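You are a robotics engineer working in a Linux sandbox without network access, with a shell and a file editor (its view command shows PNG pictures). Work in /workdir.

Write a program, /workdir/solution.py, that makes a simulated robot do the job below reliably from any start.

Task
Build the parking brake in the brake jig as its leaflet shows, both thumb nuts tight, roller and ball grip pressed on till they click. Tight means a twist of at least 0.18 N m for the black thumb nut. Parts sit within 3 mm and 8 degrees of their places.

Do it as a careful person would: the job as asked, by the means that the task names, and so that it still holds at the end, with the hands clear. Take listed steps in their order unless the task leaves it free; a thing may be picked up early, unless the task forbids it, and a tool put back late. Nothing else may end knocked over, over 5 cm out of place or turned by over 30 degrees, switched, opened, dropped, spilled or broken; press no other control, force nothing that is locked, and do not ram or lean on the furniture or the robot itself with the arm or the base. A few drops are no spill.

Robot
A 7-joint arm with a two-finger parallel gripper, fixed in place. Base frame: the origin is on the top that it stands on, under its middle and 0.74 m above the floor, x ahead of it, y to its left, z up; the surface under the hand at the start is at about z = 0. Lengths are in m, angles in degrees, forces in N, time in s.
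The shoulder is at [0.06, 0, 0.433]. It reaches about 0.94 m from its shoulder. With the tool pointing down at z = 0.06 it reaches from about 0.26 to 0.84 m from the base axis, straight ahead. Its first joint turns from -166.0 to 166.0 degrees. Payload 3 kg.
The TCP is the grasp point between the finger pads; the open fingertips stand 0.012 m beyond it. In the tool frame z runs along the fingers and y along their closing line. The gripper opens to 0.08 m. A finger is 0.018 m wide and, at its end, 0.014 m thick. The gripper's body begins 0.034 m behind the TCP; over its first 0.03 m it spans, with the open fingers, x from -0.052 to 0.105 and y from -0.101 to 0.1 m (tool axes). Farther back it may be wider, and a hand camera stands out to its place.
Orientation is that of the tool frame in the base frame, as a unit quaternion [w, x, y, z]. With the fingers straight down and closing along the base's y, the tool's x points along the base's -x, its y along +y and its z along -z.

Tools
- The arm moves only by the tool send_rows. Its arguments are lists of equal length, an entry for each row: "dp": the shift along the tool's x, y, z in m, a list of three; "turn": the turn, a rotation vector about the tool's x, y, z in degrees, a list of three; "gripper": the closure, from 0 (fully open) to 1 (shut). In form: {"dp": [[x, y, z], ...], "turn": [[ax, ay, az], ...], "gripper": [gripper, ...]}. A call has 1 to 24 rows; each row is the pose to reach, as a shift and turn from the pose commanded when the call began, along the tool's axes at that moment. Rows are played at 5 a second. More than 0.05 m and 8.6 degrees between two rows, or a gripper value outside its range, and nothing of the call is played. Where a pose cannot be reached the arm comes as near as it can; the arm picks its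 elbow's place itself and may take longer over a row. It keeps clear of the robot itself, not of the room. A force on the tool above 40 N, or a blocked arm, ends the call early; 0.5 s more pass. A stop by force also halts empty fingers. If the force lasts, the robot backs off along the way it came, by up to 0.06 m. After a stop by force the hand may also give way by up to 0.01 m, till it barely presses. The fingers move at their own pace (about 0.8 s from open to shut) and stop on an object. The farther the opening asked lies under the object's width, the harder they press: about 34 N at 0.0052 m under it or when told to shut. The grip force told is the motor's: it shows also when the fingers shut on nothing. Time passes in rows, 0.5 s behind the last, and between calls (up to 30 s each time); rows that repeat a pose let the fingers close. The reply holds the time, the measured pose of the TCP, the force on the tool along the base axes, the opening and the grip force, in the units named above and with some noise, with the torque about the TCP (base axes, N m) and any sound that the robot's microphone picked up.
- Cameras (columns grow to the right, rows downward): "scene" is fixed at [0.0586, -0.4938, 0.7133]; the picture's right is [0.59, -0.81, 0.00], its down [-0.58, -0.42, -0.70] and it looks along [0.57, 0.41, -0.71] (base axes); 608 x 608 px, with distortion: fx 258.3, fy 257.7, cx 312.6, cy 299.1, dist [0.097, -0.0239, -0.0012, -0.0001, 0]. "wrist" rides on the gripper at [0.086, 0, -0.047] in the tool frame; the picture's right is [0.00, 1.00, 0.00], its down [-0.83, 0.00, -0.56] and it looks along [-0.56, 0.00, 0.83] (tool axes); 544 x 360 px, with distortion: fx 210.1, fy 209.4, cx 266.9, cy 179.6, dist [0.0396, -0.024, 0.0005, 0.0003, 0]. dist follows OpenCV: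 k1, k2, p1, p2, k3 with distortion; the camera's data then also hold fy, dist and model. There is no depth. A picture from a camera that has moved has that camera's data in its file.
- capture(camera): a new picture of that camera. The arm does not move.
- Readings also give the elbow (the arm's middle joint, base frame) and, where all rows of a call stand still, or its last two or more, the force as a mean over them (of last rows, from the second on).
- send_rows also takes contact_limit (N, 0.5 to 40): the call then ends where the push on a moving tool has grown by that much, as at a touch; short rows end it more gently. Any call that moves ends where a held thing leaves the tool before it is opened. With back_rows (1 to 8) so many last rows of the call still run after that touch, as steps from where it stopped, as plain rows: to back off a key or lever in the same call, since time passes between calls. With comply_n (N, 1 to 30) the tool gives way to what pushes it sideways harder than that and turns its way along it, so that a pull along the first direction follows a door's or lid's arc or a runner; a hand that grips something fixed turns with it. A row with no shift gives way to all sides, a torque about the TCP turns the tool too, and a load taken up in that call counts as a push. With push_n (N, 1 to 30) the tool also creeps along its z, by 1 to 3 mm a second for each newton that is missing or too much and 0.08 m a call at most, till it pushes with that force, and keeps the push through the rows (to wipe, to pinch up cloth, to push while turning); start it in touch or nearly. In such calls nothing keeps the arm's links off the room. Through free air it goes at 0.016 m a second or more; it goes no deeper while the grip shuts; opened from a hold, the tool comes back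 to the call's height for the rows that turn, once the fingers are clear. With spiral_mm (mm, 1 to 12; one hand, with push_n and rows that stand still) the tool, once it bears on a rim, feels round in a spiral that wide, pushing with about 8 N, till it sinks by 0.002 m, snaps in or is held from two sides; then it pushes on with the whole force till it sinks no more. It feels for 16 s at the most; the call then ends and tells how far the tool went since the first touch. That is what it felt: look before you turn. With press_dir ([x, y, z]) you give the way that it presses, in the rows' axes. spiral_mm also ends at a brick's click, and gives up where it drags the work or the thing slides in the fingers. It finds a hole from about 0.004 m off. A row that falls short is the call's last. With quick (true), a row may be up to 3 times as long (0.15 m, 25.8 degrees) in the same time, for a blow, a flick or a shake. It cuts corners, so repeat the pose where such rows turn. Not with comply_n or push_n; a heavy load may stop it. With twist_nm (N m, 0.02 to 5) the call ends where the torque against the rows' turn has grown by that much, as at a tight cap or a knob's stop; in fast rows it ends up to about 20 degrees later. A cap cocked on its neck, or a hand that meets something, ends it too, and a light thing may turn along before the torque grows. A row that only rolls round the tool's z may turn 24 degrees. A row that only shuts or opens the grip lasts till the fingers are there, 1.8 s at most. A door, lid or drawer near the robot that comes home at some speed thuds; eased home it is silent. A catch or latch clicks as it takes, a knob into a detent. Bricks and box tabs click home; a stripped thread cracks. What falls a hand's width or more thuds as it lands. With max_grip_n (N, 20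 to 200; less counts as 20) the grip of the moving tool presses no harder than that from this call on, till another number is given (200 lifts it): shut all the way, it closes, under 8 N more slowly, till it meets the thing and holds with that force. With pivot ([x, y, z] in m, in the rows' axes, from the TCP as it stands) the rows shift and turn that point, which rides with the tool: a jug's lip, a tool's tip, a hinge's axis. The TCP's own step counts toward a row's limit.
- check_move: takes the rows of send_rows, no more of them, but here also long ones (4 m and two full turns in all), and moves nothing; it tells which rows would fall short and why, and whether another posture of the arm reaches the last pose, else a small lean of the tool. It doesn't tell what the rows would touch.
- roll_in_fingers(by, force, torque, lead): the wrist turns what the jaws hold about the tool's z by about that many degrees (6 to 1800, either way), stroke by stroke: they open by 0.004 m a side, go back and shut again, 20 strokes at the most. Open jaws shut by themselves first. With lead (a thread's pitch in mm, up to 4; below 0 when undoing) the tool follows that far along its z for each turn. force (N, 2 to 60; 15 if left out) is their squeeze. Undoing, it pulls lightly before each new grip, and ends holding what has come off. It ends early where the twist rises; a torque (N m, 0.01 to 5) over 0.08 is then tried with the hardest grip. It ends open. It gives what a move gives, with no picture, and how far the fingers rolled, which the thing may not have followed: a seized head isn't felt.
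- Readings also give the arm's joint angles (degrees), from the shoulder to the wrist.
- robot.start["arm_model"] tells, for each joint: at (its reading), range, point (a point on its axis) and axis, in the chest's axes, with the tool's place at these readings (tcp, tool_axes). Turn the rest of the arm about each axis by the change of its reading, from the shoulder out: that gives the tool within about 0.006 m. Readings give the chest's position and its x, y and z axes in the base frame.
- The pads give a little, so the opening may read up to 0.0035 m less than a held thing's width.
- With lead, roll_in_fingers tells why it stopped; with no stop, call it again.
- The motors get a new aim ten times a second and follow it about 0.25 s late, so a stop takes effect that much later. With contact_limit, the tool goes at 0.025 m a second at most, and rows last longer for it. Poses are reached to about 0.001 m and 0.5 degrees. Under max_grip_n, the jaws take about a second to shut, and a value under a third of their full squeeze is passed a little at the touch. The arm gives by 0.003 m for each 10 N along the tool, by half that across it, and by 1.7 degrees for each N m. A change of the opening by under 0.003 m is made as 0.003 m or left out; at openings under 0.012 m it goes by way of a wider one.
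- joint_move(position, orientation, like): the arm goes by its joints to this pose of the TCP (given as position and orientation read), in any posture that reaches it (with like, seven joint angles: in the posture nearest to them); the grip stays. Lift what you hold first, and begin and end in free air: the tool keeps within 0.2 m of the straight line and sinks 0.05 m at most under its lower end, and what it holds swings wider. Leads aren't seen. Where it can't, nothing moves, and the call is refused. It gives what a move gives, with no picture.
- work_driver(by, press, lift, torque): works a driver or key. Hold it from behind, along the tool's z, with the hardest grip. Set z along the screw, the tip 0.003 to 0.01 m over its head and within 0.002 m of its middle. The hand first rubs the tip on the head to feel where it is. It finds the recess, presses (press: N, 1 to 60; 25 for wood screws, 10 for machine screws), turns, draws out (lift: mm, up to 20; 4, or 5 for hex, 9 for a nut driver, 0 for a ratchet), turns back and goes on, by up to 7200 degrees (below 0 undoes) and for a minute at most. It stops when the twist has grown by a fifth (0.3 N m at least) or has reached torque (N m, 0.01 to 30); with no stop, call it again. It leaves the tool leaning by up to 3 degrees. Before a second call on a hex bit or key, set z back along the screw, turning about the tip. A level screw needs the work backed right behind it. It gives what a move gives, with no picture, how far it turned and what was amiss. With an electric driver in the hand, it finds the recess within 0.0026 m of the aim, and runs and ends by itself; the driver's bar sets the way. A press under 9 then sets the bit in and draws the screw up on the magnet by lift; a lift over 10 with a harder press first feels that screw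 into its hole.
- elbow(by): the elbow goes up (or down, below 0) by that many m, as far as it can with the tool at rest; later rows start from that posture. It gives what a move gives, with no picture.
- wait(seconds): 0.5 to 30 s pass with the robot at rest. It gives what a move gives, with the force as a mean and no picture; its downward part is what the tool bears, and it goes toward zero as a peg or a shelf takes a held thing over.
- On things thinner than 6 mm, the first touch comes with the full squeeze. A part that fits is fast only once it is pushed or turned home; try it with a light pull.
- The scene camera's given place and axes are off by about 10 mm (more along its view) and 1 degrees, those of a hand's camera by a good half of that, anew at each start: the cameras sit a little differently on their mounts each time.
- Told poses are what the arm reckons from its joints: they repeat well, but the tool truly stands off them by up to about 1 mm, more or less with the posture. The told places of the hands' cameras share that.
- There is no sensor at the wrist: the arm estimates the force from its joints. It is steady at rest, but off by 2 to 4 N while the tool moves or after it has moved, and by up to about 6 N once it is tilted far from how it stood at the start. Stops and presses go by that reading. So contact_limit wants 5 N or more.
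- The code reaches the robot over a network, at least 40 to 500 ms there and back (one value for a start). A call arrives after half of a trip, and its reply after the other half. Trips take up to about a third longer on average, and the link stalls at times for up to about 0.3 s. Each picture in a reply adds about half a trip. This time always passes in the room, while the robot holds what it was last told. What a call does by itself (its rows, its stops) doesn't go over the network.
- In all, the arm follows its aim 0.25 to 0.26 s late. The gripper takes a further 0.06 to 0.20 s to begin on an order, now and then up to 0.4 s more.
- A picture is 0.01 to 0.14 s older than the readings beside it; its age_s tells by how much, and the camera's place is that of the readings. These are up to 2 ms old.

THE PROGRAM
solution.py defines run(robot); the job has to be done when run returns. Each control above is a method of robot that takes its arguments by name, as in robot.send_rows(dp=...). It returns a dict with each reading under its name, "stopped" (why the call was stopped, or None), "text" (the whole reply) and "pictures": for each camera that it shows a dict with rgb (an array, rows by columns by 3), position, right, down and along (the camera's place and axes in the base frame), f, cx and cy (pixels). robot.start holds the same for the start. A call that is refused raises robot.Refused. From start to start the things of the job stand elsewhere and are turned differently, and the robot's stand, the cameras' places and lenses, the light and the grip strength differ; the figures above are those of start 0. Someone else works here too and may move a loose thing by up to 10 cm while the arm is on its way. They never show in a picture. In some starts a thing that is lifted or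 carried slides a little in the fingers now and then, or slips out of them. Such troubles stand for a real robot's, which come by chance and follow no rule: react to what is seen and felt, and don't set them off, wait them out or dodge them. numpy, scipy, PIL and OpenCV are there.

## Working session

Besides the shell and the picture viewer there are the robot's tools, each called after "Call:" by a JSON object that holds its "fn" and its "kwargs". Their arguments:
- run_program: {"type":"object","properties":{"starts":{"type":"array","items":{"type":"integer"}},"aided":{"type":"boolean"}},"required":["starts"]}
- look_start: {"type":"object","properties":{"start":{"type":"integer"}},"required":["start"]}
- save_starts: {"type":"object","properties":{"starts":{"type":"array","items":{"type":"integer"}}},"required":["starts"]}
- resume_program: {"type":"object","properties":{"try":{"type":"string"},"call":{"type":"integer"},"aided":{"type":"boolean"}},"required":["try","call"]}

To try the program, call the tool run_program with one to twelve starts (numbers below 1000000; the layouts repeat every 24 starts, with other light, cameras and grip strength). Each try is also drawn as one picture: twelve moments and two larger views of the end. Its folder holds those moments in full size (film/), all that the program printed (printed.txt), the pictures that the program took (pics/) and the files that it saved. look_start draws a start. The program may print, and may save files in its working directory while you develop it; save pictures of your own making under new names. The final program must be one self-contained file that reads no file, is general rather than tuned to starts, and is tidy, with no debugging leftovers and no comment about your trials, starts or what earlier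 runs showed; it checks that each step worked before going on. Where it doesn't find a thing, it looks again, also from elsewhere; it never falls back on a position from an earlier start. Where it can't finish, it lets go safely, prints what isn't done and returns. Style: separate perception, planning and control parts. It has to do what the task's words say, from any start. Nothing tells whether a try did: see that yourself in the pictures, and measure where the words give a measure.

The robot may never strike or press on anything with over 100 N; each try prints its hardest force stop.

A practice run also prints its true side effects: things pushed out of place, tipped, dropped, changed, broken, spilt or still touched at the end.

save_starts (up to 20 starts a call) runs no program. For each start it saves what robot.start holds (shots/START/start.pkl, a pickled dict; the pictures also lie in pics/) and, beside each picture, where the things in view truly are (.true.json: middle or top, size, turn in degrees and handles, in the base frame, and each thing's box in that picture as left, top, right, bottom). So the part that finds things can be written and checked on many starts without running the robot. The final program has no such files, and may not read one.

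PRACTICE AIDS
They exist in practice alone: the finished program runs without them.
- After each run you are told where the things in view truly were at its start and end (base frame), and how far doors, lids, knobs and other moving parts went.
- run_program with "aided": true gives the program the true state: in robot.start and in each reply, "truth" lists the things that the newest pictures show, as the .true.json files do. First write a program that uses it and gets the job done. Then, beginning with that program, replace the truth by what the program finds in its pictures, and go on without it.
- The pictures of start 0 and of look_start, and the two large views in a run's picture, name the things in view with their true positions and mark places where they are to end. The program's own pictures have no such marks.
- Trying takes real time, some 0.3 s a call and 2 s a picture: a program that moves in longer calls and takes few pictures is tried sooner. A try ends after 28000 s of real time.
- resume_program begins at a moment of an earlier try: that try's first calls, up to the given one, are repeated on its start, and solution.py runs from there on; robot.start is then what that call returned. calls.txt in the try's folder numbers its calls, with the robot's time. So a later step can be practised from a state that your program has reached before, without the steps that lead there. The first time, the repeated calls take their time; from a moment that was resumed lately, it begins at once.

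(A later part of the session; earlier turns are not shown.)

```bash
cd /workdir; cat src/f1_eyes.py src/e1_arm.py
```

```text
# ======================================================================================================================
# Control: moving about and looking
# ======================================================================================================================

class Station:
    """The robot at its bench: it moves about safely and keeps the world up to date from its pictures."""
    BENCH = (-0.52, 0.47), (-0.4, 0.32)
    CLOSE = (0.18, 0.21, 0.25), (30, 40, 20, 5, 52)
    SURE, DOUBTFUL = 0.38, 0.17

    def __init__(self, robot):
        self.arm, self.pilot, self.world = Arm(robot), Pilot(robot.start), World()
        self.bench, self.mounting, self.spots = None, np.eye(4), None
        self.held, self.held_at = None, None

    def room(self, *without, floor=0.0):
        return Room(self.world.shapes(without + (self.held,)), floor)

    def go(self, joints, room=None):
        """Takes the arm to a posture; tells whether there was a free way."""
        arm, room, load = self.arm, room or self.room(), self.held and (self.held.body, self.held_at)
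        for longest in (0.9, 0.3):
            way = self.pilot.route(room, arm.joints, joints, arm.gap, load)
            try:
                for goal in way or ():
                    count = int(np.ceil(max(self.pilot.travel(arm.joints, goal) / longest, 1)))
                    for posture in np.linspace(arm.joints, goal, count + 1)[1:]:
                        arm.swing(self.pilot.kinematics.tool(posture), posture)
                return way is not None
            except Refusal:
                self.back_off()
        return False

    def back_off(self):
        """Takes the hand up a little, and towards the middle of the arm's reach."""
        outward = self.arm.aim[:3, 3] * (1, 1, 0)
        for step in (0.03 * EZ, np.clip(0.5 - np.linalg.norm(outward), -0.04, 0.04) * unit(outward)):
            self.arm.line(shifted(self.arm.aim, step), 4 * MM, contact_limit=12)

    def view(self):
        self.arm.rest()
        picture = self.arm.picture()
        if self.bench is None:
            self.bench = bench_colour(picture['rgb'])
        view = View(picture, self.bench, self.mounting)
        view.hand = fingers(view.tool, self.arm.gap)
        return view

    def look(self, target, distances, leans, count=1, earlier=(), subject=None, side=None):
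        """Up to count views of the target, from directions well apart or else from the side given. Where there is
        a subject, it has to show."""
        room, views = self.room(floor=0.06), []
        joints, eyes, costs = self.pilot.viewpoints(room, target, distances, leans, self.arm.gap)
        room = self.room(floor=np.clip(self.arm.aim[2, 3] - 0.03, 0, 0.06))
        if side is not None:
            costs += 40 * (1 - unit(eyes - target) @ side)
        points = target[None] if subject is None else apply(subject.pose, subject.kind.inside[:20])
        for body, frame in self.world.shapes([subject] + (self.world.parts if subject is None else [])):
            for k, eye in enumerate(eyes):
                local = apply(inverse(frame), points), apply(inverse(frame), eye)
                if (subject or body in (STAND, FIXTURES, LEAFLET)) and body.may_block(*local):
                    costs[k] += 5 * body.blocks(*local).mean()
        for _ in range(count + 5):
            if len(views) == count or not np.any(costs < np.inf):
                break
            alike = sum(np.maximum(0, 1 - np.linalg.norm(unit(eyes - target) - unit(view.eye - target), axis=1) / 0.9)
                        for view in [*earlier, *views])
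            best = np.argmin(costs + 0.5 * self.pilot.travel(joints, self.arm.joints) + 10 * alike)
            costs[best] = np.inf
            if self.go(joints[best], room):
                views.append(self.view())
        return views

    def find_jig(self):
        """Finds the jig from high above, then measures it and the hand camera's seat from closer by."""
        world = self.world
        for bearing in (13, -25, 50, -60, 90):
            views = self.look(turn(EZ, bearing) @ (0.43, 0, 0), (0.52,), (0, 8, -8))
            score, frame = find_flat(world.jig.kind, views, (), flat_pose(0, 0, 0, bearing), (0.15, 0.75), (-0.5, 0.5),
                                     (-180, 180), 25000) if views else (0, None)
            if score > 0.45:
                break
        else:
            raise Trouble('the jig was not found')
        world.jig.pose = frame
        world.leaflet.pose = frame @ flat_pose(-0.04, 0.17, 0)
        views += self.look(frame[:3, 3], (0.24, 0.3), (30, 40, 20), 4)
        views += self.look(frame[:3, 3], (0.22, 0.28), (10, 0), 2, views)
        seen_at = [find_flat(world.jig.kind, [view], (), frame, (-0.025, 0.025), (-0.025, 0.025), (-3, 3), 300)[1]
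                   for view in views]
        world.jig.pose, self.mounting = calibrate(views, frame, self.mounting, (6, 6, 4, 4, 3, 3, 2, 2, 1.5, 1, 1, 1), seen_at)
        return views

    def survey(self):
        """Views that cover the whole bench round the jig."""
        stops = [(x, y) for y, xs in ((0.13, (-0.36, -0.18, 0, 0.18, 0.36)), (-0.03, (0.36, 0.18, -0.18, -0.36)),
                                      (-0.19, (-0.3, -0.1, 0.1, 0.3))) for x in xs]
        return [view for x, y in stops
                for view in self.look(apply(self.world.jig.pose, (x, y, 0.01)), (0.28, 0.33), (10, 25, 0, 35))]

    def take_stock(self):
        """Finds the jig, the leaflet, the boards and the parts."""
        world = self.world
        views = self.find_jig()[1:] + self.survey()
        near = [view for view in views if np.linalg.norm(view.eye - world.jig.centre) < 0.45]
        world.jig.pose, self.mounting = calibrate(near, world.jig.pose, self.mounting, (2, 1.5, 1, 1, 1))
        for view in views:
            view.pose = view.told @ self.mounting
        self.find_flat(world.leaflet, views, world.jig.pose, (-0.2, 0.12), (0.15, 0.36), (-15, 15))
        for board, xs in zip(world.boards, ((-0.38, -0.15), (0.15, 0.34))):
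            self.find_flat(board, views, world.jig.pose, xs, (-0.2, 0.15), (-45, 45))
        self.spots = bare_bench(views, world.jig.pose)
        for part in world.parts:
            self.find(part, views, world.jig.pose, *self.BENCH)
        return True

    def find_flat(self, thing, views, frame, xs, ys, yaws):
        known = self.world.shapes([thing])
        score, found = find_flat(thing.kind, views, known, frame, xs, ys, yaws, 1200)
        if score > 0.35:
            thing.pose = Fit([(thing.body, found)], views, known, FLAT_SLACK).pose

    def close_ups(self, point, views):
        """So many more views of the point that three show it from close by."""
        around = point + 0.02 * np.array([EX, -EX, EY, -EY])
        close = [view for view in views if np.linalg.norm(view.eye - point) < 0.215 and view.sees(around).all()]
        return self.look(point, *self.CLOSE, max(1, 3 - len(close)), close)

    def find(self, part, views, frame, xs, ys):
        """Seeks a part in a region of the frame's plane, adding close views of the likely places to those given."""
        part.pose, known = None, self.world.shapes([part])
        seeds = [seed for _, seed in find_seeds(part.kind, views, known, frame, xs, ys, 3)]
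        if part.name == 'collar' and self.world.boards[1].pose is not None:
            seeds += [point_on(self.world.boards[1], -67.5, y, 23) for y in (-33, -89)]
        guesses, best = [PoseSearch(part.kind, views, known, seed).best() for seed in seeds], None
        for guess in sorted(filter(None, guesses), key=lambda sighting: -sighting.score)[:3]:
            if guess.score > (0.5 * best.score if best else 0.03) and not (best and best.score > self.SURE):
                centre = apply(guess.pose, part.body.centre)
                views += self.close_ups(centre, views)
                sighting = PoseSearch(part.kind, views, known, centre).best(guess.pose)
                best = max(filter(None, (best, sighting)), key=lambda sighting: sighting.score, default=None)
        return self.accept(part, best)

    def accept(self, part, sighting):
        if sighting is None or sighting.score < self.DOUBTFUL:
            return False
        part.pose = max(sighting.pose @ np.array(part.kind.flips), key=lambda frame: frame[2, 2])
        return True

    def find_again(self, part, near=None):
        """Seeks a part that is not where it was: round that place first, then all over the bench."""
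        part.pose = None
        if near is not None:
            views = self.look(near * (1, 1, 0), (0.27, 0.32), (20, 30, 10), 4)
            for board in self.world.boards:
                if board.pose is not None and np.linalg.norm(board.centre - near) < 0.2:
                    self.find_flat(board, views, board.pose, (-0.12, 0.12), (-0.12, 0.12), (-35, 35))
            if self.find(part, views, flat_pose(*near[:2], 0), (-0.17, 0.17), (-0.17, 0.17)):
                return
        self.find(part, self.survey() + self.look(self.world.jig.centre, (0.26,), (25, 10), 3), self.world.jig.pose, *self.BENCH)

    def inspect(self, part):
        """Looks closely at a loose part and what lies round it, and seeks what has gone."""
        for _ in range(3):
            if part.pose is None:
                break
            views, centre = self.look(part.centre, *self.CLOSE, 3, subject=part), part.centre
            gone = [other for other in self.world.loose() if other is not part
                    and np.linalg.norm(other.centre - centre) < 0.18 and has_gone(other, views, self.world.shapes([other]))]
            there = self.accept(part, PoseSearch(part.kind, views, self.world.shapes([part] + gone), centre).confirm(part.pose))
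            if there and part.name == 'roller':
                self.tell_ends(part, views)
            for other in gone + ([] if there else [part]):
                self.find_again(other, other.centre)
            if there:
                return
        raise Trouble(f'the {part.name} was not found')

    def tell_ends(self, roller, views):
        """Turns the roller's pose round if its bore opens at what was taken for its top."""
        known = self.world.shapes([roller])
        for end, side in enumerate((-roller.pose[:3, 2], roller.pose[:3, 2])):
            if side[2] > -0.3 and bore_signs(roller.pose, views, known)[end] is None:
                views += self.look(roller.centre, (0.19, 0.22), (55, 45, 20), subject=roller, side=side)
        foot, top = (0.12 if sign is None else sign for sign in bore_signs(roller.pose, views, known))
        if top > foot:
            roller.pose = roller.pose @ nudged(np.eye(4), np.r_[0, 0, 0, np.pi * EX], ROLLER.centre)

    def follow(self, views, others, disturbed=False):
        """Notes from views of the jig where the built parts sit; gives the last view's motion (see register)."""
        motions = [register(view, self.world.assembly(), others) for view in views]
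        follow_assembly(self.world, views, others, disturbed)
        return motions[-1]


# ======================================================================================================================
# Control: the arm
# ======================================================================================================================

class Arm:
    """The robot's calls in terms of poses. aim is the pose that the robot was last told to hold, and clicks counts the
    clicks and snaps that it has heard."""
    FULL_GAP = 0.08

    def __init__(self, robot):
        self.robot, self.reading, self.clicks = robot, robot.start, 0
        self.aim, self.closure = self.tool, 1 - self.gap / self.FULL_GAP

    @property
    def tool(self):
        w, x, y, z = self.reading['orientation']
        return pose(self.reading['position'], Rotation.from_quat([x, y, z, w]).as_matrix())

    @property
    def joints(self):
        return np.array(self.reading['joint angles'])

    @property
    def gap(self):
        return self.reading['finger_gap']

    @property
    def force(self):
        return np.array(self.reading['force'])

    def call(self, name, **arguments):
        """Makes a call; tells why it was stopped, or None."""
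        try:
            self.reading = getattr(self.robot, name)(**arguments)
        except self.robot.Refused as refusal:
            raise Refusal(f'the robot refused a move ({refusal})') from refusal
        self.clicks += any(sound in str(self.reading.get('heard')) for sound in ('click', 'snap'))
        return self.reading['stopped']

    def picture(self):
        return self.robot.capture(camera='wrist')['pictures']['wrist']

    def rest(self, seconds=0.5):
        self.call('wait', seconds=seconds)

    def rows(self, tools, **options):
        """Plays up to 24 poses of the tool that lie on a line; tells whether the call was stopped."""
        start, steps = self.aim, inverse(self.aim) @ np.asarray(tools)
        stopped = self.call('send_rows', dp=steps[:, :3, 3].tolist(), turn=turn_vector(steps[:, :3, :3]).tolist(),
                            gripper=[self.closure] * len(steps), **options)
        way, gone = (frame[:3, 3] - start[:3, 3] for frame in (tools[-1], self.tool))
        self.aim = blend(start, tools[-1], np.clip(gone @ way / max(way @ way, 1e-9), 0, 1)) if stopped else tools[-1]
        if 'the measured one' in self.reading['text']:
            self.aim = self.tool
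        return bool(stopped)

    def line(self, target, step=0.015, **options):
        """Moves the tool along a straight line, step by step; tells whether it was stopped on the way."""
        distance, angle = apart(self.aim, target)
        count = int(np.ceil(max(distance / step, angle / 5, 1)))
        tools = [blend(self.aim, target, k / count) for k in range(1, count + 1)]
        return any(self.rows(tools[k:k + 24], **options) for k in range(0, count, 24))

    def set_gap(self, gap):
        self.closure = float(np.clip(1 - gap / self.FULL_GAP, 0, 1))
        self.rows([self.aim])

    def swing(self, tool, joints):
        x, y, z, w = Rotation.from_matrix(tool[:3, :3]).as_quat().tolist()
        stopped = self.call('joint_move', position=tool[:3, 3].tolist(), orientation=[w, x, y, z], like=joints.tolist())
        self.aim = self.tool if stopped else tool
        if stopped:
            raise Trouble('the arm was stopped on its way')

    def roll(self, **options):
        """Turns what the fingers hold about the tool's z. Tells how far, and why it stopped, or None."""
        stopped = self.call('roll_in_fingers', **options)
        self.aim, self.closure = self.tool, float(np.clip(1 - self.gap / self.FULL_GAP, 0, 1))
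        return abs(self.reading.get('fingers rolled', 0)), stopped

    def ease(self):
        """Gives way until the tool hardly presses any more."""
        strain = self.tool[:3, 3] - self.aim[:3, 3]
        if np.linalg.norm(strain) > 1 * MM:
            self.rows([shifted(self.aim, strain)])
```

```bash
cd /workdir; cat src/d3_grips.py src/d2_room.py
```

```text
# ======================================================================================================================
# Planning: grips, and where to take and put a part
# ======================================================================================================================

# Where a part can be held: the place (mm), the closing line, the width there (mm) and what speaks against it.
SITES = {
    'mount': [((40, 32, 22), EY, 35.7, 0), ((46, 42, 25), EX, 31.8, 1.5), ((46, 40, 16.75), EZ, 33.5, 2),
              ((16, 0, 3.8), EY, 28, 2)],
    'bush': [((0, 0, 9), EY, 11.8, 0), ((0, 0, 12.5), EY, 11.8, 0.3), ((0, 0, 1.5), EY, 20, 2)],
    'lever': [((x, 0, 4.9), EY, 18, cost) for x, cost in ((-21, 0), (-32, 0.3), (-45, 0.8), (-60, 1.5), (20, 1))]
    + [((-35, 0, 4.9), EZ, 9.8, 1), ((-95, 0, 18), EX, 7.1, 3)],
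    'shoe arm': [((x, 0, 4.9), EY, 18, cost) for x, cost in ((21, 0), (31, 0.3), (43, 0.8), (55, 1.5))]
    + [((24, 0, 4.9), EZ, 9.8, 1)] + [((72, 0, 33), turn(EZ, yaw) @ EX, 9.8, 2) for yaw in range(0, 180, 30)],
    'link': [((x, 0, 3.4), EY, 16, cost) for x, cost in ((23.3, 0), (15, 0.1), (8, 0.3), (2, 1))]
    + [((23.3, 0, 3.4), EX, 62.6, 2), ((23.3, 0, 3.4), EZ, 6.8, 1)],
    'collar': [((0, 0, 5.35), EY, 17.8, 0)],
    'cover': [((x, -8, 2.85), EY, 42, cost) for x, cost in ((28, 0), (25, 0.1), (22.5, 0.3))]
    + [((28, -4, 2.85), EZ, 5.7, 1)],
    'thumb nut': [((0, 0, 13.5), EY, 25.6, 0)],
    'roller': [((0, 0, z), EY, 22, cost) for z, cost in ((23, 0.2), (31, 0), (38, 0.1))] + [((0, 0, 22.75), EZ, 45.5, 1)],
    'ball grip': [((0, 0, 21.1), turn(EX, slant) @ EY, 31.4, abs(slant) / 20) for slant in (0, -17, 17, -34, 34)]
    + [((0, 0, 18.4), EZ, 36.8, 2)]}


def lean_of(tools):
    """How far tools lean from pointing straight down."""
    return np.degrees(np.arccos(np.clip(-tools[..., 2, 2], -1, 1)))


class Grips:
    """The ways to hold a sort of part: tool poses in the part's frame, the widths held and costs. A skew grip meets
    the faces at an angle; it serves only to put the part down somewhere better."""
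    DEPTHS = np.array([0, 3, 5, 7, 8, 9, 10, 11, 12]) * MM

    def __init__(self, kind):
        rows = [row for site in SITES[kind.name] for row in self._at_site(kind, *site)]
        self.frames, self.widths, self.costs, self.skew = map(np.array, zip(*rows))

    def _at_site(self, kind, place, closing, width, cost):
        place, width = np.array(place) * MM, width * MM
        x, z = np.meshgrid(*[np.arange(-25, 25.1, 0.7) * MM] * 2)
        plane, rows = np.c_[x.ravel(), 0 * x.ravel(), z.ravel()], []
        upright = align(EY, closing) @ DOWN

        def within(y):
            return plane[kind.body.distance(place + (plane + y * EY) @ upright.T) < 0]

        faces = [within(side * (width / 2 - 0.4 * MM)) for side in (1, -1)]
        bulges = np.vstack([within(side * (width / 2 + 0.7 * MM)) for side in (1, -1)])
        for tilt, depth in itertools.product(range(0, 360, 10), self.DEPTHS):
            def on_pad(points, margin, back):
                local = points @ turn(EY, tilt) + depth * EZ
                return np.sum((np.abs(local[:, 0]) < 8.5 * MM + margin) & (local[:, 2] < 11.5 * MM + margin)
                              & (local[:, 2] > -back))

            if not on_pad(bulges, 1.3 * MM, 1):
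                rows.append((upright @ turn(EY, tilt), depth, min(on_pad(face, 0, 5.5 * MM) for face in faces)))
        most = max(area for *_, area in rows)
        for (axes, depth, area), roll in itertools.product(rows, [0] if kind.round else [0, -15, 15, -30, 30]):
            for half_turn in [0] if kind.round else [0, 180]:
                if area > 0.3 * most:
                    rotation = axes @ turn(EX, roll) @ turn(EZ, half_turn)
                    yield (pose(place - depth * rotation[:, 2], rotation), width + abs(roll) * 0.12 * MM,
                           cost + 2.5 * (1 - area / most) ** 2 + 20 * abs(depth - 3 * MM) + abs(roll) / 10, roll != 0)


class Reach:
    """A tool pose at a part or a place, the opening of the fingers there, the poses on the way out, and the arm's
    posture where the way in begins."""

    def __init__(self, tool, gap, way, joints):
        self.tool, self.gap, self.way, self.joints = tool, gap, way, joints


class Planner:
    """Chooses how to take a part and how to put it on its seat or aside."""
    RISE, LET_GO, SNUG, OPEN = 0.055, 5 * MM, 0.7 * MM, 9 * MM
    LEEWAY = np.array([4 * MM, 0, 1.5 * MM, 0.14, 0.1, 0.2])
    LEAN_LIMITS = ((62, 42, 16), (50, 35, 12), (40, 28, 8), (25, 20, 4), (0, 0, 0))

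    def __init__(self, pilot):
        self.pilot, self.grips, self.failures = pilot, {name: Grips(KINDS[name]) for name in SITES}, []

    def rate(self, room, tools, gaps):
        """Costs and postures for the open hand to be at the tool poses; the cost is infinite where it can't."""
        gaps, costs, joints = np.broadcast_to(gaps, len(tools)), np.full(len(tools), np.inf), np.zeros((len(tools), 7))
        free = np.flatnonzero(room.for_hand(tools, gaps) > self.SNUG)
        above = room.for_hand(shifted(tools[free], 4 * MM * EZ), gaps[free])
        joints[free], costs[free] = self.pilot.postures(room, tools[free], self.RISE)
        costs[free] = 0.7 * costs[free] + 3 * ramp(above, 4.5 * MM, 0) ** 2 + (lean_of(tools[free]) / 45) ** 2
        costs += 8 * ~self.pilot.kinematics.is_easy(joints, 180)
        for failure in self.failures:
            costs += 2 * ramp(np.linalg.norm((tools - failure) * (1, 1, 1, 40), axis=(1, 2)), 1, 0)
        return costs, joints

    def ways_out(self, tool):
        low, high = shifted(tool, 0.012 * EZ), shifted(tool, self.RISE * EZ)
        steps = [0.04 * turn(EZ, angle) @ unit(tool[:3, 3] * (1, 1, 0)) for angle in (0, 45, -45, 90, -90, 135, -135, 180)]
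        return ([[high], [low, shifted(low, -self.RISE * tool[:3, 2])]] + [[high, shifted(high, step)] for step in steps]
                + [[low, shifted(low, step), shifted(high, step)] for step in steps]
                + [[low, shifted(high, 1.8 * step + 0.03 * EZ)] for step in steps])

    def reach(self, room, tool, gap, joints, ways, load=None, berth=OPEN):
        """The first of the ways that ends with this berth and is free for the hand, the arm and a load (the room
        above it, the room round it, its body, its pose in the tool)."""
        for way, roomy in zip(ways, room.for_hand(np.array([way[-1] for way in ways]), gap) > berth):
            if not roomy:
                continue
            legs = [np.array([blend(a, b, share) for share in np.linspace(0, 1, 2 + int(apart(a, b)[0] / 0.006))[1:]])
                    for a, b in zip([tool] + way, way)]
            tools = np.concatenate(legs)
            if room.for_hand(tools, gap).min() < self.SNUG or load and any(
                    load[leg is not legs[0]].for_part(load[2], leg[1:] @ load[3]).min() < 1 * MM for leg in legs):
                continue
            top = self.pilot.follow(room, joints, list(tools[2::3]) + way[-1:])
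            if top is not None and room.for_arm(self.pilot.kinematics, top) > berth:
                return Reach(tool, gap, way, top)
        return None

    def overlook(self, room, reach):
        """Lets the way in begin where the camera looks nearly straight down on the grip, if there is room."""
        top = reach.way[-1]
        aside = (reach.tool[:3, 3] - apply(top, CAMERA[:3, 3])) * (1, 1, 0)
        aside *= np.clip(1 - 0.03 / np.linalg.norm(aside), 0, 0.7)
        tools = np.array([shifted(top, share * (aside + 0.01 * EZ)) for share in np.linspace(0.2, 1, 5)])
        joints = self.pilot.follow(room, reach.joints, tools) if room.for_hand(tools, reach.gap).min() > 0.015 else None
        if joints is not None and self.pilot.kinematics.is_easy(joints) and room.for_arm(self.pilot.kinematics, joints) > 0.015:
            reach.joints = joints
        return reach

    def seatings(self, room, kind, seat, grips, widths):
        """For each grip: the cost of the best way to set the part on its seat, with the tool's pose, the posture and
        the height above the seat at which the hand has to let go."""
        tools = kind.likenesses(seat.pose, 30 if len(grips) > 1 else 5)[:, None] @ grips
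        best = [(np.inf, None, None, 0)] * len(grips)
        for short in (0,) if seat.fixing else (0, 2 * MM, 4 * MM):
            wanted = (lean_of(tools) <= seat.lean) & [cost > 600 * short + 0.5 for cost, *_ in best]
            index, chosen = np.nonzero(wanted)[1], shifted(tools[wanted], short * EZ)
            costs, joints = self.rate(room, chosen, widths[index] + self.LET_GO)
            costs += 600 * short + (lean_of(chosen) / 15) ** 2 + (seat.fixing == 'screw') * ((joints[:, 6] + 45) / 90) ** 2
            for k, *option in zip(index, costs, chosen, joints):
                best[k] = min(best[k], (*option, short), key=lambda entry: entry[0])
        return best

    def set_downs(self, body, grips, width):
        """Tool poses over the origin that set the part down as nearly upright as the hand allows, with their costs.
        Where the hand reaches lower than the part, that has to drop the rest of the way."""
        ups, costs, best = grips[:, 2, :3], np.full(len(grips), np.inf), np.tile(np.eye(4), (len(grips), 1, 1))
        pitch, roll = np.degrees(np.arctan2(ups[:, 0], -ups[:, 2])), np.degrees(np.arcsin(np.clip(ups[:, 1], -1, 1)))
        tips = FINGER.corners + (width + self.LET_GO) / 2 * EY
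        tips, corners = np.vstack([tips, tips * (1, -1, 1)]), body.corners[::3]
        for ahead, back, side in self.LEAN_LIMITS:
            p, r = np.radians(np.clip(pitch, -back, ahead)), np.radians(np.clip(roll, -side, side))
            up = np.c_[np.sin(p) * np.cos(r), np.sin(r), -np.cos(p) * np.cos(r)]
            own_up = np.einsum('nij,nj->ni', grips[:, :3, :3], up)
            bottom = (own_up @ corners.T).min(1)
            lowest = np.minimum((up @ tips.T).min(1), (up @ PALM.corners.T).min(1) - Room.PALM_MARGIN)
            tilt, lean = (np.degrees(np.arccos(np.clip(value, -1, 1))) for value in (np.sum(up * ups, 1), -up[:, 2]))
            height = np.sum(own_up * grips[:, :3, 3], 1) - bottom
            drop = np.maximum(1.3 * MM - lowest - height, 0)
            cost = (ramp(tilt, 2, 16) * (7 + 150 * (own_up @ body.centre - bottom)) + 7 * ramp(tilt, 100, 125)
                    + tilt / 40 + (lean / 40) ** 2 + 2 * drop / MM)
            better, across = cost < costs, unit(np.cross(up, EX))
            best[better, :3, :3] = np.stack([np.cross(across, up), across, up], 1)[better]
            costs[better], best[better, 2, 3] = cost[better], (height + drop)[better]
        return costs, best

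    def candidates(self, room, part, spare, skew):
        """Tool poses that hold a part, the same in the part's frame, and the grips they stem from with their costs.
        Where skew ones will do, the roomiest are also varied at random."""
        grips = self.grips[part.name]
        tools = part.kind.likenesses(part.pose)[:, None] @ grips.frames
        wanted = (lean_of(tools) < 62) & (np.abs(tools[..., 2, 1]) < 0.45) & (tools[..., 2, 3] > 0.008) & (skew | ~grips.skew)
        index, tools = np.nonzero(wanted)[1], tools[wanted]
        frames, costs = grips.frames[index], grips.costs[index]
        if skew and len(tools):
            parents = np.resize(np.argsort(-room.for_hand(tools, grips.widths[index] + spare))[:200], 4000)
            shares = np.random.default_rng(1).uniform(-1, 1, (len(parents), 6))
            changes = np.array([nudged(np.eye(4), share * self.LEEWAY, np.zeros(3)) for share in shares])
            tools, frames = (np.concatenate([poses, poses[parents] @ changes]) for poses in (tools, frames))
            index, costs = np.r_[index, index[parents]], np.r_[costs, costs[parents] + np.sum(shares ** 2, 1) / 2]
        return tools, frames, index, costs

    def taking(self, world, part, seat, joints):
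        """The best way to take a part, for its seat if it can go straight there: the reach and the width held."""
        grips, room, others = self.grips[part.name], Room(world.shapes()), Room(world.shapes([part]))
        overhead = Room(world.shapes(world.parts + world.boards + [world.jig]))
        for spare, skew in ((9 * MM, False), (5 * MM, False), (7 * MM, True)):
            tools, frames, index, costs = self.candidates(room, part, spare, skew)
            widths = grips.widths[index]
            gaps = np.minimum(widths + spare, 0.08)
            here, postures = self.rate(room, tools, gaps)
            free = np.flatnonzero(here < np.inf)
            if not len(free):
                continue
            onward = 6 + self.set_downs(part.body, frames[free], widths[free].max())[0]
            if seat and not skew:
                used, same = np.unique(index[free], return_inverse=True)
                direct = self.seatings(others, part.kind, seat, grips.frames[used], grips.widths[used])
                onward = np.minimum(onward, np.array([cost for cost, *_ in direct])[same])
            costs[free] += here[free] + onward + 0.2 * self.pilot.travel(postures[free], joints)
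            for k in free[np.argsort(costs[free])[:40]]:
                load = overhead, others, part.body, inverse(tools[k]) @ part.pose
                reach = self.reach(room, tools[k], gaps[k], postures[k], self.ways_out(tools[k]), load)
                if reach and self.pilot.route(room, joints, self.overlook(room, reach).joints, gaps[k]):
                    reach.cost = costs[k]
                    return reach, widths[k]
        return None, 0

    def seating(self, room, part, seat, held_at, width):
        """The way to put the held part on its seat, and the height above it at which to let go."""
        cost, tool, joints, short = self.seatings(room, part.kind, seat, inverse(held_at)[None], np.array([width]))[0]
        if cost == np.inf:
            return None, 0
        ways = [[shifted(tool, (seat.entry + rise - short) * EZ)] for rise in (0.02, 0.03, 0.045, 0.012)]
        reaches = (self.reach(room, tool, width + self.LET_GO, joints, ways, berth=berth) for berth in (self.OPEN, 0))
        return next(filter(None, reaches), None), short

    def parking(self, room, part, held_at, width, spots, joints):
        """The way to put the held part down on one of the spots of bare bench. One that won't stand upright there
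        points to where the hand can lean over its top, to stand it up next time."""
        options = [self.set_downs(part.body, flip @ inverse(held_at)[None], width) for flip in part.kind.flips]
        tool = min(options, key=lambda option: option[0][0])[1][0]
        frame, spins = tool @ held_at, np.array([flat_pose(0, 0, 0, yaw) for yaw in range(0, 360, 30)])
        tool = shifted(tool, -apply(frame, part.body.centre) * (1, 1, 0))
        lying = 12 < angle_between(frame[:3, 2], EZ) < 168
        leaning = pose(0.02 * EZ, turn(EZ, np.degrees(np.arctan2(frame[1, 2], frame[0, 2]))) @ turn(EY, 50) @ DOWN)
        spare = room.tree.query(spots)[0] - part.body.radius
        bearing = np.abs(np.linalg.norm(spots[:, :2], axis=1) - 0.5)
        worth = 5 * ramp(spare, 0.13, 0.01) + (bearing / 0.12) ** 2 + 2 * np.linalg.norm(spots - part.centre, axis=1)
        chosen = np.argsort(worth + 100 * (spare < 0.01))[:75:3]
        places = (np.array([pose(spot) for spot in spots[chosen]])[:, None] @ spins).reshape(-1, 4, 4)
        tools = places @ tool
        costs, postures = self.rate(room, tools, width + self.LET_GO)
        costs += 0.5 * self.pilot.travel(postures, joints) + np.repeat(worth[chosen], len(spins))
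        if lying:
            costs += 1.5 * np.minimum(self.rate(room, places @ leaning, 0.04)[0], 8)
        for k in np.argsort(costs)[:np.sum(costs < np.inf)][:60]:
            reach = self.reach(room, tools[k], width + self.LET_GO, postures[k], self.ways_out(tools[k]))
            if reach and self.pilot.route(room, joints, reach.joints, width, (part.body, held_at)):
                return reach
        return None


# ======================================================================================================================
# Planning: room for the hand, and ways through it
# ======================================================================================================================

class Room:
    """How much room the hand, the arm and a held part have among some things (body, pose) and over the bench."""
    PALM_MARGIN, ARM_MARGIN, PLENTY = 3 * MM, 8 * MM, 0.03

    def __init__(self, things, floor=0.0):
        self.things, self.floor = things, floor
        self.large = [(solid, inverse(frame)) for body, frame in things for solid in body.solids if solid.large]
        self.points = np.vstack([apply(frame, body.surface) for body, frame in things])
        self.tree = cKDTree(self.points)

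    def from_large(self, points, near=0.06):
        """The distance of points from the bench and from the large solids."""
        room, flat = points[..., 2] - self.floor, points.reshape(-1, 3)
        middle = (flat.min(0) + flat.max(0)) / 2
        for solid, back in self.large:
            if solid.distance(apply(back, middle)) < np.linalg.norm(flat.max(0) - middle) + near:
                room = np.minimum(room, solid.distance(apply(back, points)))
        return room

    def for_points(self, points):
        return np.minimum(self.from_large(points), self.tree.query(points, distance_upper_bound=0.12)[0])

    def for_hand(self, tools, gaps):
        gaps = np.broadcast_to(gaps, len(tools))
        batches = [self._for_hand(tools[k:k + 100], gaps[k:k + 100]) for k in range(0, len(tools), 100)]
        return np.concatenate(batches or [[]])

    def _for_hand(self, tools, gaps):
        axes, places = tools[:, :3, :3], tools[:, None, :3, 3]
        tips = FINGER.corners + gaps[:, None, None] / 2 * EY
        tips = np.concatenate([tips, tips * (1, -1, 1)], 1) @ axes.transpose(0, 2, 1) + places
        palms = PALM.corners @ axes.transpose(0, 2, 1) + places
        room = np.minimum(self.from_large(tips).min(1), self.from_large(palms).min(1) - self.PALM_MARGIN)
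        corners = np.concatenate([tips, palms], 1).reshape(-1, 3)
        near = np.all((self.points > corners.min(0) - self.PLENTY) & (self.points < corners.max(0) + self.PLENTY), 1)
        return np.minimum(room, hand_distance((self.points[near] - places) @ axes, gaps, self.PALM_MARGIN))

    def for_arm(self, kinematics, joints):
        return (self.for_points(kinematics.spheres(joints)) - kinematics.SPHERES[:, 4]).min(-1) - self.ARM_MARGIN

    def for_part(self, body, frames):
        points = body.surface[::1 + len(body.surface) // 150]
        return self.for_points(points @ frames[:, :3, :3].transpose(0, 2, 1) + frames[:, None, :3, 3]).min(1)


def hand_distance(points, gaps, palm_margin):
    """How near sets of points, each in the frame of its tool, come to the hand; up to Room.PLENTY."""
    room = np.full(len(points), Room.PLENTY)
    points = points.astype(np.float32)
    points[..., 1] = np.abs(points[..., 1])
    for body, shifts, margin in ((FINGER, gaps / 2, 0), (PALM, 0 * gaps, palm_margin)):
        for solid in body.solids:
            low, high = solid.corners.min(0) - Room.PLENTY, solid.corners.max(0) + Room.PLENTY
            rows, columns = np.nonzero((points[..., 2] > low[2]) & (points[..., 2] < high[2])
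                                       & (points[..., 0] > low[0]) & (points[..., 0] < high[0])
                                       & (points[..., 1] < high[1] + shifts[:, None]))
            np.minimum.at(room, rows, solid.distance(points[rows, columns] - shifts[rows, None] * EY) - margin)
    return room


class Pilot:
    """Plans the arm's postures, its ways and its viewpoints."""
    TRAVEL_WEIGHTS = np.array([1.0, 1.0, 0.7, 0.7, 0.5, 0.5, 0.35]) / 90
    BERTH, HOMES = 0.018, ((5, 145, 30), (-20, 140, 60), (-25, 158, 47))

    def __init__(self, start):
        self.kinematics = Kinematics(start)

    def travel(self, a, b):
        return np.linalg.norm((a - b) * self.TRAVEL_WEIGHTS, axis=-1)

    def postures(self, room, tools, rise=0.0):
        """Joint angles for tool poses, and their awkwardness; infinite where the arm can't get there. They are chosen
        so that the tool can also rise from there."""
        def rated(wrists):
            postures = kinematics.solve(tools, wrists)
            costs = kinematics.awkwardness(postures)
            if rise:
                costs = (costs + np.minimum(kinematics.awkwardness(kinematics.solve(shifted(tools, rise * EZ), wrists)), 8)) / 2
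            return postures, costs

        kinematics, rows = self.kinematics, np.arange(len(tools))
        if not len(tools):
            return np.zeros((0, 7)), np.zeros(0)
        coarse = rated(np.tile(np.arange(kinematics.low[6] + 4, kinematics.high[6], 9), (len(tools), 1)))
        fine = rated(np.nan_to_num(coarse[0][rows, coarse[1].argmin(1), 6:]) + np.array([-4.5, -3, -1.5, 1.5, 3, 4.5]))
        postures, costs = (np.concatenate(pair, 1) for pair in zip(coarse, fine))
        joints, best = np.zeros((len(tools), 7)), np.full(len(tools), np.inf)
        for column in np.argsort(costs, 1).T[[0, 6, 9, 12, 15]]:
            open_ = np.flatnonzero((best == np.inf) & (costs[rows, column] < np.inf))
            if len(open_):
                open_ = open_[room.for_arm(kinematics, postures[open_, column[open_]]) > 0]
                joints[open_], best[open_] = postures[open_, column[open_]], costs[open_, column[open_]]
        return joints, best

    def follow(self, room, joints, tools):
        """The posture after the tool has gone through these poses, or None if the arm can't follow."""
        for tool in tools:
            before, joints = joints, self.kinematics.solve_near(tool, joints, 3)
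            if joints is None or np.abs(joints - before).max() > 25 or room.for_arm(self.kinematics, joints) < 0:
                return None
        return joints

    def clearance(self, room, joints, gap, load):
        """The room left in some postures; load is a held body with its pose in the tool, or None."""
        tools = self.kinematics.tool(joints)
        free = np.minimum(room.for_hand(tools, gap), room.for_arm(self.kinematics, joints))
        return np.minimum(free, room.for_part(load[0], tools @ load[1])) if load else free

    def way_is_free(self, room, start, goal, gap, load):
        """Whether an even turn of the joints keeps clear; near its ends, the way may be as tight as they are."""
        joints = np.linspace(start, goal, 4 + int(np.abs(goal - start).max() / 2.5))
        free, places = self.clearance(room, joints, gap, load), self.kinematics.tool(joints)[:, :3, 3]
        gone = np.cumsum(np.r_[0, np.linalg.norm(np.diff(places, axis=0), axis=1) + 1 * MM])
        wanted = np.minimum(free[0] + 0.06 * gone, free[-1] + 0.06 * (gone[-1] - gone)) - 1.5 * MM
        return np.all(free >= np.minimum(wanted, self.BERTH))

    def postures_above(self, joints):
        """Postures in which the tool stands higher than in this one, and that are no more twisted."""
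        kinematics, tool = self.kinematics, self.kinematics.tool(joints)
        outward = (tool[:3, 3] - kinematics.shoulder) * (1, 1, 0)
        bearing, excess = np.degrees(np.arctan2(outward[1], outward[0])), np.linalg.norm(outward) - 0.5
        shifts = [rise * EZ - np.clip(excess, -rise, rise / 2) * unit(outward) for rise in (0.04, 0.09, 0.17)]
        shifts += [rise * EZ for rise in (0.05, 0.12, 0.2) if excess < 0]
        lifted = [kinematics.solve_near(shifted(tool, shift), joints, 15) for shift in shifts]
        lifted = [posture for posture in lifted if posture is not None
                  and kinematics.is_easy(posture, 168) >= kinematics.is_easy(joints, 168)]
        return lifted + [joints - (0, 8, 0, 0, 0, 0, 0)] + [np.r_[bearing, shoulder, 0, elbow, 0, wrist, joints[6]]
                                                            for shoulder, elbow, wrist in self.HOMES]

    def route(self, room, start, goal, gap, load=None):
        """Postures that lead from start to goal by the shortest free way, or None."""
        if self.way_is_free(room, start, goal, gap, load):
            return [goal]
        stops = np.array([start, goal] + [posture for joints in (start, goal, (start + goal) / 2)
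                                          for posture in self.postures_above(joints)])
        free = self.clearance(room, stops, gap, load)
        stops = stops[(np.arange(len(stops)) < 2) | (free > np.clip(free[:2].min() + 3 * MM, 6 * MM, self.BERTH))]
        lengths, checked = self.travel(stops[:, None], stops) + 0.2, set()
        lengths[0, 1] = np.inf
        for _ in range(70):
            before, path = dijkstra(lengths, indices=0, return_predecessors=True)[1], [1]
            while path[0] > 0:
                path.insert(0, before[path[0]])
            if path[0] < 0:
                break
            legs = [leg for leg in zip(path, path[1:]) if leg not in checked]
            if not legs:
                return list(stops[path[1:]])
            checked.add(legs[0])
            if not self.way_is_free(room, *stops[list(legs[0])], gap, load):
                lengths[legs[0]] = lengths[legs[0][::-1]] = np.inf
        return None

    def viewpoints(self, room, target, distances, leans, gap):
        """Postures in which the camera looks at the target, leaning so far from the vertical: joints, eyes, costs."""
        aim = CAMERA[:3, :3] @ unit((0, -0.12, 1))
        choices = list(itertools.product(range(len(distances)), range(len(leans)), range(0, 360, 30)))
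        axes = np.array([turn(EZ, yaw) @ DOWN @ turn(EY, angle_between(aim, EZ) - leans[k]) for _, k, yaw in choices])
        eyes = target - np.array([distances[k] for k, _, _ in choices])[:, None] * (axes @ aim)
        tools = np.array([pose(eye - rotation @ CAMERA[:3, 3], rotation) for eye, rotation in zip(eyes, axes)])
        free = room.for_hand(tools, gap) > self.BERTH
        joints, costs = self.postures(room, tools[free])
        costs += np.array([0.6 * near + 0.35 * lean for near, lean, _ in choices])[free] + 2 * (joints[:, 3] > 161)
        good = (costs < np.inf) & self.kinematics.is_easy(joints, 168)
        return joints[good], eyes[free][good], costs[good]
```

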